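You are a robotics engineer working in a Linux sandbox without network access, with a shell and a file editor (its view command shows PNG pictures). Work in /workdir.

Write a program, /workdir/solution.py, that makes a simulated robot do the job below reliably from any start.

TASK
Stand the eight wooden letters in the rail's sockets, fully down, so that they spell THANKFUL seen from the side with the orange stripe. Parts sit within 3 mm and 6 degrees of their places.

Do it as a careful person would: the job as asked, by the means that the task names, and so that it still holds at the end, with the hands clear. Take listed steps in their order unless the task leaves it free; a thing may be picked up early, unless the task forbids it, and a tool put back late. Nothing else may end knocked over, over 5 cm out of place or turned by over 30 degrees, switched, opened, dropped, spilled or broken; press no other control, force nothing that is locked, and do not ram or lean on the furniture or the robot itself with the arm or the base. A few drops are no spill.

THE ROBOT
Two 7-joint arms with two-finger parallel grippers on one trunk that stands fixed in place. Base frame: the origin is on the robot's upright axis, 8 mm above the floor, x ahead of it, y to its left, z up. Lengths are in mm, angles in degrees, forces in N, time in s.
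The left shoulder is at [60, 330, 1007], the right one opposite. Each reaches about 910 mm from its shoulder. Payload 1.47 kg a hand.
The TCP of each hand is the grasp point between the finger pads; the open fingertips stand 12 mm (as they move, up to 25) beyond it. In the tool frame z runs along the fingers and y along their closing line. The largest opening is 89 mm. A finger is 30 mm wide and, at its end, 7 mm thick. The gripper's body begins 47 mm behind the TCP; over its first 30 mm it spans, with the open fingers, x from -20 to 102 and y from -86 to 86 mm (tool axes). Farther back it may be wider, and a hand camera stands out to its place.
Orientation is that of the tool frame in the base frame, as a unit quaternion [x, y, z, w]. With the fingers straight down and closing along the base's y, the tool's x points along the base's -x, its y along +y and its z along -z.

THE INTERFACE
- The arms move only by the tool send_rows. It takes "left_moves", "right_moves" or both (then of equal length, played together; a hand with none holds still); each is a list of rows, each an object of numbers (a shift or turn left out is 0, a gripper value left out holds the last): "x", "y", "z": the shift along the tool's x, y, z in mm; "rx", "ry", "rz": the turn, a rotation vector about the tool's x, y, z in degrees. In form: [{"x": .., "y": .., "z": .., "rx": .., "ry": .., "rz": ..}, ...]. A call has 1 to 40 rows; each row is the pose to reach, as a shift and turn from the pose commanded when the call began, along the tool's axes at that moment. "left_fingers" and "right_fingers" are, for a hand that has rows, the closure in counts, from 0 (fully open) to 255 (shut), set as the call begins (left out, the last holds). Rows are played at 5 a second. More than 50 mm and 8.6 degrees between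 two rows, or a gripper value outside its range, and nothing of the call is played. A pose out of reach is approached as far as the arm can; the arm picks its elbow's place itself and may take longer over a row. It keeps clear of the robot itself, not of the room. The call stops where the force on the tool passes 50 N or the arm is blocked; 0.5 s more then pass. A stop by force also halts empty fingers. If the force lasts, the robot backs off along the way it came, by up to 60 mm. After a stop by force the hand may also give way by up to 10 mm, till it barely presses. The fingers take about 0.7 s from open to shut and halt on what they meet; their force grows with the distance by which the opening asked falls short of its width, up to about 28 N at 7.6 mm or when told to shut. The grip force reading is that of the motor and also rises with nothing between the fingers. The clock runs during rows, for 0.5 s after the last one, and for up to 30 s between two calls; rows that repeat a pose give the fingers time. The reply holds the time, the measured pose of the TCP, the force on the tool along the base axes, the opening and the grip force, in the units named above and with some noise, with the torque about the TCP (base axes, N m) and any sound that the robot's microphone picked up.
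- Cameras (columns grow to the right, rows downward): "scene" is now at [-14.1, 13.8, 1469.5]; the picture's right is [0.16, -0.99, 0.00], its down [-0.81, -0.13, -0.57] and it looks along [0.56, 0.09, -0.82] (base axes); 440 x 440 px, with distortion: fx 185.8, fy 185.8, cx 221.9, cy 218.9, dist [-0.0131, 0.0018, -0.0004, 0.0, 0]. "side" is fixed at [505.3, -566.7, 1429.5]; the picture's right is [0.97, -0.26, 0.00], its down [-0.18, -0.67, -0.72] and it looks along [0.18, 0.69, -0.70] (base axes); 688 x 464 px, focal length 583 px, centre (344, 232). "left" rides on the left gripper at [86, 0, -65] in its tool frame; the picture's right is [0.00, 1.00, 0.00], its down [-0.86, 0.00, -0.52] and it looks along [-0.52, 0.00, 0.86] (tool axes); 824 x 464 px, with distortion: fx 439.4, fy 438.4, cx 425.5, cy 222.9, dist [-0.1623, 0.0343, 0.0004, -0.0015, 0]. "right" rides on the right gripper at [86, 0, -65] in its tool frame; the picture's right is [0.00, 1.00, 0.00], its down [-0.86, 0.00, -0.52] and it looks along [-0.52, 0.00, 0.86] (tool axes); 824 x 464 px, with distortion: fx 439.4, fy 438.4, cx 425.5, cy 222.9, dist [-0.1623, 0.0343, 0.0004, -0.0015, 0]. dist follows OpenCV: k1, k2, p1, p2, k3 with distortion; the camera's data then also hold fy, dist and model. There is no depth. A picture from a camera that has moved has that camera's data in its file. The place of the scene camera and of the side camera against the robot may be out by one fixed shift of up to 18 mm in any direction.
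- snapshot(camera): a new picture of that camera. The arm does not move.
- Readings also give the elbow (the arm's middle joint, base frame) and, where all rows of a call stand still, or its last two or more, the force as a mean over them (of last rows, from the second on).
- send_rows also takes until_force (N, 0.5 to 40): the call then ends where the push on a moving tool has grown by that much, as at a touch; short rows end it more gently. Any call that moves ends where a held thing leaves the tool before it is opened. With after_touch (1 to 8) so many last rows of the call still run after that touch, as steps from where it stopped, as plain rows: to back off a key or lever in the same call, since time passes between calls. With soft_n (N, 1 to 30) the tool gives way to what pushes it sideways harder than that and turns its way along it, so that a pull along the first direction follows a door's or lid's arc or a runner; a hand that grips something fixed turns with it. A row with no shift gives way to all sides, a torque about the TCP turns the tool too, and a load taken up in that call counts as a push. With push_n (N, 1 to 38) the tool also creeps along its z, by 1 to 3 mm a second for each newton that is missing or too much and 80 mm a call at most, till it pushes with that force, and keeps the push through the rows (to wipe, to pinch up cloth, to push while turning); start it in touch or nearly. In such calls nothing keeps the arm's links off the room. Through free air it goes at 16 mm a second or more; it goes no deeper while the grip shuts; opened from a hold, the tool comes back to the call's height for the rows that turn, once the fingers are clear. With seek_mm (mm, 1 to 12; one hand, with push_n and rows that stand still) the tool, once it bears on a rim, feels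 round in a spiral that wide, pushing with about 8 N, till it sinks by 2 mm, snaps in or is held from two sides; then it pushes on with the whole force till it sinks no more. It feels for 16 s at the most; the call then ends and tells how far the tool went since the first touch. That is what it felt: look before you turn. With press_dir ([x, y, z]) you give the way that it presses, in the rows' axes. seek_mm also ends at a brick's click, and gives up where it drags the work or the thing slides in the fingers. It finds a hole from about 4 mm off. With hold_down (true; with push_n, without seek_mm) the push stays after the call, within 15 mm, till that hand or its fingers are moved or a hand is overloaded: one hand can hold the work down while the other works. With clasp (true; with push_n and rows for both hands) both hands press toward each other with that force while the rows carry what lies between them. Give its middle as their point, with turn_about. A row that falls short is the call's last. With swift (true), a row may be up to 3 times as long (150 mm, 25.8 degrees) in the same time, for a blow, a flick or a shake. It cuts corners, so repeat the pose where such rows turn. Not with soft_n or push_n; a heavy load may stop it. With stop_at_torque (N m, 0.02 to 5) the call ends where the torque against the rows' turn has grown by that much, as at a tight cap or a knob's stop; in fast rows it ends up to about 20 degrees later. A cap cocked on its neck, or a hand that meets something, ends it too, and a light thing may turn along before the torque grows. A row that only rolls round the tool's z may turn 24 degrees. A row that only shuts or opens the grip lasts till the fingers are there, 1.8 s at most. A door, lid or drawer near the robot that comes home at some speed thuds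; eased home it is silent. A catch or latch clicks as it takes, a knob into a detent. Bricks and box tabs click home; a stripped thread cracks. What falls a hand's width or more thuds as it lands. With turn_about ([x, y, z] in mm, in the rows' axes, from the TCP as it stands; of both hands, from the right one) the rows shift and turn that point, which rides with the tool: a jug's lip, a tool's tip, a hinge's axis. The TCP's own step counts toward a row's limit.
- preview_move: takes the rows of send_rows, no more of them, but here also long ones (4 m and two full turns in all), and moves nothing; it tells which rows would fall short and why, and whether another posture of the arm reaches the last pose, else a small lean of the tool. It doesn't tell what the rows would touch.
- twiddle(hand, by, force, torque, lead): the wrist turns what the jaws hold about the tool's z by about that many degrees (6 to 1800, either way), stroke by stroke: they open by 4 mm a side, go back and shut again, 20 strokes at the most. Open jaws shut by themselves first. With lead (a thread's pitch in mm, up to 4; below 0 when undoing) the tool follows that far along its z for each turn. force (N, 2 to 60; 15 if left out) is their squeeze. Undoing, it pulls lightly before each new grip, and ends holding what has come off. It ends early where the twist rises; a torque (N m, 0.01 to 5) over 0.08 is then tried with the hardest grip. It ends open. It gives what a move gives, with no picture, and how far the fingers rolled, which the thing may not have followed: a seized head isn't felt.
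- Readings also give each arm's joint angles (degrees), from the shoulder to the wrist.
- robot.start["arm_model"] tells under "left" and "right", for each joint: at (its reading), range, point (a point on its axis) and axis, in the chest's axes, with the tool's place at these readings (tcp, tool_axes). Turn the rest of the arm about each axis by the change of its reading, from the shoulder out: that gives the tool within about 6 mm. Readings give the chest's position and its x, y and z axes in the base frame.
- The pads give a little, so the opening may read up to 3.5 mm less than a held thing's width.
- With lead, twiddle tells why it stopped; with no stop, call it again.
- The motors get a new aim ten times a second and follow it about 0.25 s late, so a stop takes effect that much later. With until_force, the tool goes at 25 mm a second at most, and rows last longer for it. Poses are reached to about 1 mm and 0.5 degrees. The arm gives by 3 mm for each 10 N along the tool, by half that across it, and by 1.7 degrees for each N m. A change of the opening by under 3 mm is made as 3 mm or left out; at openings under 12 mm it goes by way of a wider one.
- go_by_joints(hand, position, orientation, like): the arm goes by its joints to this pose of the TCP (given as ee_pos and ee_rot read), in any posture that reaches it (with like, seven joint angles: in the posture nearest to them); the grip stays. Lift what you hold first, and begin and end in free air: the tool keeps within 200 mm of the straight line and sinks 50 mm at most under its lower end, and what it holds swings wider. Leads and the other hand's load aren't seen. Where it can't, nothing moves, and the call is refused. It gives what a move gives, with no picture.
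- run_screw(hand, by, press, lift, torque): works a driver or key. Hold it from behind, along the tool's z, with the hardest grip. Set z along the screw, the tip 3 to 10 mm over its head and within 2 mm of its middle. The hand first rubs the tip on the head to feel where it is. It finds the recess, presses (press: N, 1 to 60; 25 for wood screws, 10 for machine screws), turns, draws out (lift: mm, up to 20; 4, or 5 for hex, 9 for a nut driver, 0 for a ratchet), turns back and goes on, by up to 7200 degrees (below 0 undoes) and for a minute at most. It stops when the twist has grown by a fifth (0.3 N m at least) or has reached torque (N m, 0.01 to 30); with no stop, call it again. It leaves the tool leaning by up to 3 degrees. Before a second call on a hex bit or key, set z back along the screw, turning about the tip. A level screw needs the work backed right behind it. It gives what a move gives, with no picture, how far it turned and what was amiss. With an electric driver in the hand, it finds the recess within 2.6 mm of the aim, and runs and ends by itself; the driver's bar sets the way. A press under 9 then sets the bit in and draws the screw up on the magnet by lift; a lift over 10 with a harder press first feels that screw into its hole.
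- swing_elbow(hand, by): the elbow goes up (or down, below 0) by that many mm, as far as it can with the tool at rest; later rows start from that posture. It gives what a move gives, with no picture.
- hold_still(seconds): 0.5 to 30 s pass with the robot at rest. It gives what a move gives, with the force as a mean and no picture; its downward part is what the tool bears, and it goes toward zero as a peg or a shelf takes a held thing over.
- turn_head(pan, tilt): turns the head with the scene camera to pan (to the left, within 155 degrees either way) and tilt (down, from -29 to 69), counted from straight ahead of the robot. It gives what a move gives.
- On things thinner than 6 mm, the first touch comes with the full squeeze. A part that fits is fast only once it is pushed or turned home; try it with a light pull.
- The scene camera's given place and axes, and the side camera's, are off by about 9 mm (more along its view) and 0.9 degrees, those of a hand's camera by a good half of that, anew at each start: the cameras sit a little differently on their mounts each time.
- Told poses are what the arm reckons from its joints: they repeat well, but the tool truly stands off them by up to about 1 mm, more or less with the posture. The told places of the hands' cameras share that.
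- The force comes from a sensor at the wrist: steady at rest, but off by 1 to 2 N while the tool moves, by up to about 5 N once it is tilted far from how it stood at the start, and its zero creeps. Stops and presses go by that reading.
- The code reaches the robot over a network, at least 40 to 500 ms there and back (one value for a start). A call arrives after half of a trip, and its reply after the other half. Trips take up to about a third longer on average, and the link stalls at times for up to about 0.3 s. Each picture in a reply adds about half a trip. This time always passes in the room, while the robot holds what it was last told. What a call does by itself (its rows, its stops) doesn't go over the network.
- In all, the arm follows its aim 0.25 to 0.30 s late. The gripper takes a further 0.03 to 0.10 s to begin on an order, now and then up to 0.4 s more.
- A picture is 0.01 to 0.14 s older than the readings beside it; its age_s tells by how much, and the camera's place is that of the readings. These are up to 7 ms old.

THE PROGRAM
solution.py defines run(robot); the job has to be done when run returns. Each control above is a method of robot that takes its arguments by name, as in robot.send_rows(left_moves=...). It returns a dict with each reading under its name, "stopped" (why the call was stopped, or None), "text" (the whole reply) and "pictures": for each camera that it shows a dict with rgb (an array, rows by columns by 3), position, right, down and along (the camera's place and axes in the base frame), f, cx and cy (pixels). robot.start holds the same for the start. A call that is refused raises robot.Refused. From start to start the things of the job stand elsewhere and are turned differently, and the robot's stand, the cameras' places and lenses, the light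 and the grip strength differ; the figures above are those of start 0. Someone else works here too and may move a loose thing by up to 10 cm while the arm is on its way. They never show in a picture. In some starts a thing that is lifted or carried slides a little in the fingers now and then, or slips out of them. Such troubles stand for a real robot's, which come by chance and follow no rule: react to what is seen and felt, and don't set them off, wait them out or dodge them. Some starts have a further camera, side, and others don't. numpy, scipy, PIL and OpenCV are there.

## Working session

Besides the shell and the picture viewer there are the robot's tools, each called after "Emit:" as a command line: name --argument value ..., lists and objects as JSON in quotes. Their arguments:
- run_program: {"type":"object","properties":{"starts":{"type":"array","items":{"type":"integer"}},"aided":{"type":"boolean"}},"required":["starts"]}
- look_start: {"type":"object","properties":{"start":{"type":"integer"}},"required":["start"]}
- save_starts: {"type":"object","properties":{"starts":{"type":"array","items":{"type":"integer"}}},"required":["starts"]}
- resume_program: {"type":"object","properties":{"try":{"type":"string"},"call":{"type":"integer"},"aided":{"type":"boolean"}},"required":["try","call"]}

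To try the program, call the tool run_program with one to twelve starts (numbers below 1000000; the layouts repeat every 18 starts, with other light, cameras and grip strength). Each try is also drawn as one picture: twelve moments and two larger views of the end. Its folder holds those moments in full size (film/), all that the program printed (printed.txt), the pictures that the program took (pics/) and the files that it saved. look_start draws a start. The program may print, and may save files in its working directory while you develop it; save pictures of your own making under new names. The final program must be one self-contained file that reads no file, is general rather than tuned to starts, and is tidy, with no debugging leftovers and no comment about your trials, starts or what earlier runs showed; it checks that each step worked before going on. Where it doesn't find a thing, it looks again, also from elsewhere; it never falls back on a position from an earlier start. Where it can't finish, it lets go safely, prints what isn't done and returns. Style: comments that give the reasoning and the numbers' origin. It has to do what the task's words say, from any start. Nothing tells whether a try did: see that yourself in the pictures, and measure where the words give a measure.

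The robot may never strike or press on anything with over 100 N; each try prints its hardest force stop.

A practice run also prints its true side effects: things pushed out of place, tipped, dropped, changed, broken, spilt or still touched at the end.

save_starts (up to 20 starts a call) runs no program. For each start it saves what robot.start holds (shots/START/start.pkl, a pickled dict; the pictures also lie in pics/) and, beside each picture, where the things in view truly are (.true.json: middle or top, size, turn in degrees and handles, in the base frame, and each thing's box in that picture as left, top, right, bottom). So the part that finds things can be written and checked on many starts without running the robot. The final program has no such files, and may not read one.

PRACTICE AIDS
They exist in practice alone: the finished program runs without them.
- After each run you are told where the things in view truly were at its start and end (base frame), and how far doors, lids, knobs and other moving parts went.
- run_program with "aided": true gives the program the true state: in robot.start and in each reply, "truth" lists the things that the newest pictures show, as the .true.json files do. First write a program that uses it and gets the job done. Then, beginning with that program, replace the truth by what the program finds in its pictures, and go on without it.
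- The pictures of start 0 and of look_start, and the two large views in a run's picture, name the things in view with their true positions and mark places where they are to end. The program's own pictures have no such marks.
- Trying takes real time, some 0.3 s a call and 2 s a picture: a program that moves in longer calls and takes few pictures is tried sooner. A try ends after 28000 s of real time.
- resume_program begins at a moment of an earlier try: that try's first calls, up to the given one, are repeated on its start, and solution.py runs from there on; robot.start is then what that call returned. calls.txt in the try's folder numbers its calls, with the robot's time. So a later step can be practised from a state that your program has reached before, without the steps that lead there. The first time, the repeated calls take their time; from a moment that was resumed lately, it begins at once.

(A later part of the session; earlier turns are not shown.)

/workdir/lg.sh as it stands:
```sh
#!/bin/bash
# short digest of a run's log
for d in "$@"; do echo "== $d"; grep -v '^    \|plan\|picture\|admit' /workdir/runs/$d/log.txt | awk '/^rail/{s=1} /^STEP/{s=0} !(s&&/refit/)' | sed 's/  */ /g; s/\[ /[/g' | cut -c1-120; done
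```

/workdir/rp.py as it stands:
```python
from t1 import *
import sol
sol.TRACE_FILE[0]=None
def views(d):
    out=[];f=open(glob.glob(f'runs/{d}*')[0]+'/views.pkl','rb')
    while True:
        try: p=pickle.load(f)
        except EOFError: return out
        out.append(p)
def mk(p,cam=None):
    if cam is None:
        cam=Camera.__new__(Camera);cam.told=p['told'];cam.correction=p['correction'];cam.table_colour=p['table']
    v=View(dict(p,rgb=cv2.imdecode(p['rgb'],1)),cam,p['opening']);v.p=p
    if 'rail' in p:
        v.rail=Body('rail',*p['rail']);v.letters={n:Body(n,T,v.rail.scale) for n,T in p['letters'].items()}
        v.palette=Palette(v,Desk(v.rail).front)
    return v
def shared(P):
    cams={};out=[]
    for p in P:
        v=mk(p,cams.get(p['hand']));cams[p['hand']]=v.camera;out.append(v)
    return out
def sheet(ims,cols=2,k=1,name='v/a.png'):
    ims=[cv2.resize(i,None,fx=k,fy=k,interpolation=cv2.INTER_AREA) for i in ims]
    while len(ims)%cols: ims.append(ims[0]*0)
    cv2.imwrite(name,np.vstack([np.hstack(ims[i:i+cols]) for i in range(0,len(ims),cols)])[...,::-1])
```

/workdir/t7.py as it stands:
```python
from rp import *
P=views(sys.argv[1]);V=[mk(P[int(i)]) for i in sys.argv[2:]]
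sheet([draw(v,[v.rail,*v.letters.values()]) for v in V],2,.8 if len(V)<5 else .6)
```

```bash
cd /workdir; ./lg.sh 009_start18 | grep -v '^ rail' | sed 's/refit \(.\) \[\([0-9.]*\)[^]]*\] \[[^]]*\]/~\1 \2/' | tr '\n' ';' | sed 's/;STEP/\nSTEP/g' | cut -c1-420
```

```text
== 009_start18;rail 8 8 [782.63 63.29 726.59] -76.47 380.79 0.93
STEP A l T28 691,-146/t28 r-12>766,134/t28 r-69 True; ~A 0.78 [0.23 -0.59 1.06] 0.14; in hand A 0.64 0.61 [-1.21 0.37 0.26] [0.28 0.22 0.21]; put A True True -0.41 [0.84 -0.28]; ~A 0.66 [0.44 -1.04 1.41] 0.66
STEP F r W36 726,-67/t36 r60>793,-2/t36 r-13 True; ~F 0.65 [-0.01 0.11 0.24] 0.15; in hand F 0.58 0.57 [-0.5 0.34 1.14] [-0.2 0.32 0.35]; put F True False -1.20 [0.04 0.23]; ~F 0.71 [0.34 0.56 0.87] 0.12
STEP K l W36 649,70/t36 r72>784,41/t36 r43 True; ~K 0.72 [0.6 -0.62 -0.56] 0.15; in hand K 0.75 0.76 [-1.05 0.49 0.46] [0.02 0.59 0.01]; in hand K 0.85 0.85 [-0.57 0.1 0.45] [0.05 0.09 0.03]; put K True False 0.33 [0.88 -0.04]; ~K 0.77 [0.89 -0.33 0.15] 0.23
STEP N l W28 611,238/t28 r119>774,84/t28 r38 True; ~N 0.85 [0.16 -0.01 -0.45] 0.20; in hand N 0.83 0.83 [-0.65 0.82 0.36] [0.42 -0.22 0.29]; in hand N 0.75 0.75 [0.09 0.08 -0.08] [0.14 -0.04 0.14]; put N True True 1.19 [0.42 0.38]; ~N 0.82 [0.88 -0.32 -0.59] 0.04
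STEP T r T10 708,-250/t10 r22>662,-68/t10 r-41 False; ~T 0.82 [-0.06 -0.31 -0.88] 0.03; in hand T 0.65 0.66 [0.61 -0.07 -0.61] [-0.1 -0.2 0.58]; put T False True -0.31 [0.18 0.11]; ~T 0.87 [0.08 0.09 -0.47] 0.34
STEP T l T20 660,-67/t20 r21>746,220/t20 r-74 True; ~T 0.82 [0.81 -0.56 0.25] 0.11; in hand T 0.69 0.69 [-0.3 0.43 -0.31] [0.02 0.03 0.63]; put T True False -1.03 [-0.33 -0.23]; ~T 0.72 [-0.42 -0.4 -1.09] 0.92
STEP U l W10 683,300/t10 r92>685,91/t10 r38 False; ~U 0.88 [0.04 -0.43 -0.42] 0.11; in hand U 0.72 0.76 [-0.74 0.54 -0.1 ] [0.05 0.44 -0.11]; put U False True -0.23 [0.08 0.2 ]; ~U 0.82 [0.03 0.03 -0.06] 0.39
STEP U r W36 683,91/t36 r-24>804,-47/t36 r-9 True; ~U 0.6 [-0.67 0.45 -0.44] 0.06; in hand U 0.71 0.71 [-0.46 0.14 1.3 ] [0.15 0.34 -0.06]; in hand U 0.65 0.65 [-0.31 0.05 0.21] [0.17 0.02 0.2 ]; put U True True 7.25 [0.79 -0.04]; in hand U 0.71 0.72 [-0.06 -0. 0.1 ] [-0.06 0.02 0.05]; in hand U 0.61 0.61 [-0.08 0.04 0.01] [0.16 0. 0.15]; put U True True 6.89 [0.29 -0.31]; ~U 0.35 [1.68 -1.93 -1.32] 0.44
STEP U r W36 808,-47/t36 r-9>806,-46/t36 r-9 True; ~U 0.71 [-0.3 -0.18 -0.85] 0.44;MISHAP the fingers met something on their way to the U;rail 8 8 [783.9 61.13 723.37] -75.69 384.96 0.56
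STEP A l T20 765,131/t20 r-66>766,131/t20 r-66 True; ~A 0.04 [1.85 4.46 -0.21] 1.98; in hand A 0.67 0.66 [0.19 -0.05 -0.06] [-0.34 -0.11 -0.05]; in hand A 0.33 0.49 [-2.66 0.32 -0.84] [-1.2 -9.46 -0.14]; in hand A 0.32 0.46 [2.3 -0.36 0.59] [1.43 12.23 0.11]; in hand A 0.48 0.50 [0.84 -0.07 0.47] [0.4 0.35 -0. ]; put A True False -3.02 [0.11 0.07]; ~A 0.64 [-0.44 1.48 -1.12] 0.29
STEP U r W28 806,-48/t28 r-9>815,-54/t28 r-6 True; ~U 0.21 [1.66 2.96 0.03] 1.54;MISHAP the U is no longer where it was;rail 6 8 [788.07 54.14 726.59] -74.98 379.99 0.67
STEP H l W90 660,166/t0 r29>636,196/t0 r73 False; ~H 0.85 [0.09 -0.97 -0.03] 0.18; in hand H 0.86 0.87 [-0.32 1.66 0.79] [0.14 -0.49 -0.01]; put H False True 0.50 [-0.11 -0.12]; ~H 0.85 [-0.21 0.03 0.77] 0.19
STEP H l W54 643,208/t36 r59>628,191/t54 r61 False; ~H 0.89 [-0.09 -0.16 -0.05] 0.27; in hand H 0.84 0.84 [-0.02 1.52 0.8 ] [0.06 0.3 -0.17]; put H False True 0.40 [-0.02 -0.52]; ~H 0.73 [-0.11 -0.02 0.6 ] 0.19
STEP H l T20 647,207/t20 r-55>758,166/t20 r-68 True; ~H 0.82 [-1.85 0.87 -0.08] 0.09; in hand H 0.76 0.76 [0.17 1.5 0.22] [0.76 -0.22 0.34]; in hand H 0.69 0.69 [0.1 0.07 -0.06] [0.15 -0.08 -0.04]; put H True False -1.69 [-0.45 0.61]; ~H 0.54 [-0.27 0.24 -1.05] 0.47
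STEP L r W105 649,13/t15 r-31>652,21/t15 r48 False; ~L 0.66 [0.81 0.91 0.87] 0.44; in hand L 0.67 0.67 [0.24 -1. 1.08] [-0.03 -0.33 0.45]; put L False True 0.72 [0.68 0.47]; ~L 0.74 [0.34 0.84 1.37] 0.61
STEP L l W54 653,76/t36 r86>671,45/t54 r35 False; ~L 0.77 [2.21 -1.61 -0.57] 0.66; in hand L 0.68 0.74 [-1.5 1.42 2. ] [-0.15 -0.67 -0.29]; put L False True -1.23 [-0.13 -0.28]; ~L 0.78 [-0.53 -0.18 -0.24] 0.42
STEP L r W36 690,44/t36 r-37>819,-85/t36 r-3 True; ~L 0.38 [-0.74 2.49 0.17] 0.07; in hand L 0.36 0.50 [-8.62 -0.81 9.66] [0.02 -17.72 0.04]; in hand L 0.46 0.54 [10.36 0.25 -3.23] [-0.77 10.99 -0.59]; in hand L 0.39 0.49 [-11.72 -0.49 2.15] [-0.03 -11.12 0.09]; in hand L 0.49 0.52 [-0.09 0.01 0.18] [-0.01 -0.35 0.01]; put L True False -1.73 [0.1 0.53]; ~L 0.07 [-0.03 1.07 0.37] 0.48;MISHAP the L didn't stay where it
```

```bash
cd /workdir && awk '/^STEP U r W36 683/,/MISHAP/' runs/009_start18/log.txt | grep -v plan | cut -c1-58 | sed -n '9,60p' | paste - - | column -t -s$'\t'; awk '/^STEP L r W36/,/MISHAP/' runs/009_start18/log.txt | grep picture | tr '\n' ' '
```

```text
  picture 79   picture 80   picture 81   picture 82   picture 83   picture 84 bash: column: command not found
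```

```bash
cd /workdir && awk '/^STEP U r W36 683/,/MISHAP/' runs/009_start18/log.txt | grep -v plan | cut -c3-62 | sed -n '9,48p' | paste - - ; python3 t7.py 009 35 37 40 79 80 84
```

```text
  r 399.00 [682.3  91.1 801.4] 49.90 [-0.6, -0.6, 0.1] [ 37 	  r 401.20 [682.4  90.6 801.3] 36.00 [-0.4, -0.7, 0.1] [ 37 
  r 405.20 [803.9 -45.6 889.5] 36.00 [-0.3, -0.8, -0.1] [ 15	picture 34
in hand U 0.71 0.71 [-0.46  0.14  1.3 ] [ 0.15  0.34 -0.06]	rail 0.80 [ 1.13 -0.1  -0.26] 0.22
  r 407.20 [805.3 -46.9 889.4] 36.00 [-0.6, -0.8, 0.0] [ 14 	  r 411.10 [805.  -46.6 836.1] 36.00 [-0.4, -0.6, 0.3] [ 16 
picture 35	in hand U 0.65 0.65 [-0.31  0.05  0.21] [0.17 0.02 0.2 ]
rail 0.81 [0.1  1.04 2.59] 0.01	  r 413.10 [805.  -45.2 839.5] 36.00 [-0.4, -0.8, -0.1] [ 16
  r 414.30 [805.  -45.8 838.9] 36.00 [-0.6, -0.4, -0.2] [ 16	  r 415.50 [805.1 -45.4 835.3] 36.00 [-0.5, -0.8, -0.1] [ 16
  r 418.60 [805.9 -45.4 826.9] 36.00 [-0.7, -1.1, 0.0] [ 16 	put U True True 7.25 [ 0.79 -0.04]
  r 421.80 [804.5 -45.2 893.3] 36.00 [-0.3, -0.8, -0.4] [ 15	picture 36
in hand U 0.71 0.72 [-0.06 -0.    0.1 ] [-0.06  0.02  0.05]	rail 0.79 [ 0.7  -0.53 -2.25] 0.13
  r 423.90 [805.7 -46.3 893.3] 36.00 [-0.6, -0.6, 0.2] [ 15 	  r 427.90 [805.5 -45.8 837.4] 36.00 [-1.0, -0.6, -0.1] [ 16
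picture 37	in hand U 0.61 0.61 [-0.08  0.04  0.01] [0.16 0.   0.15]
rail 0.76 [0.18 0.62 2.13] 0.02	  r 429.90 [805.7 -44.8 838.5] 36.00 [-0.9, -0.7, -0.2] [ 16
  r 431.10 [806.9 -45.9 839.9] 36.00 [-0.5, -0.5, 0.1] [ 16 	  r 432.40 [805.7 -45.  835.8] 36.00 [-0.5, -0.9, 0.0] [ 17 
  r 433.60 [805.7 -45.  836. ] 36.00 [-0.5, -0.7, 0.0] [ 16 	  r 434.90 [805.7 -45.1 836. ] 36.00 [-0.7, -0.6, 0.0] [ 16 
  r 437.90 [806.3 -45.5 826.6] 36.00 [-0.7, -1.1, 0.2] [ 17 	put U True True 6.89 [ 0.29 -0.31]
  r 439.60 [806.3 -46.  827.2] 39.20 [-0.6, -1.0, 0.3] [ 16 	  r 441.40 [806.1 -45.3 857.2] 39.20 [-0.7, -0.7, 0.4] [ 16 
  r 443.50 [806.  -45.2 857.2] 70.10 [-0.5, -0.7, 0.3] [ 16 	picture 38
refit U [0.35 0.67] [812.15 -46.38 771.96] [ 1.68 -1.93 -1.3	EP U r W36 808,-47/t36 r-9>806,-46/t36 r-9 True
  r 446.00 [807.6 -47.8 836.3] 70.10 [-0.9, -0.6, 0.0] [ 16 	  r 447.70 [807.6 -47.8 836.4] 70.10 [-0.9, -0.6, 0.0] [ 16 
```

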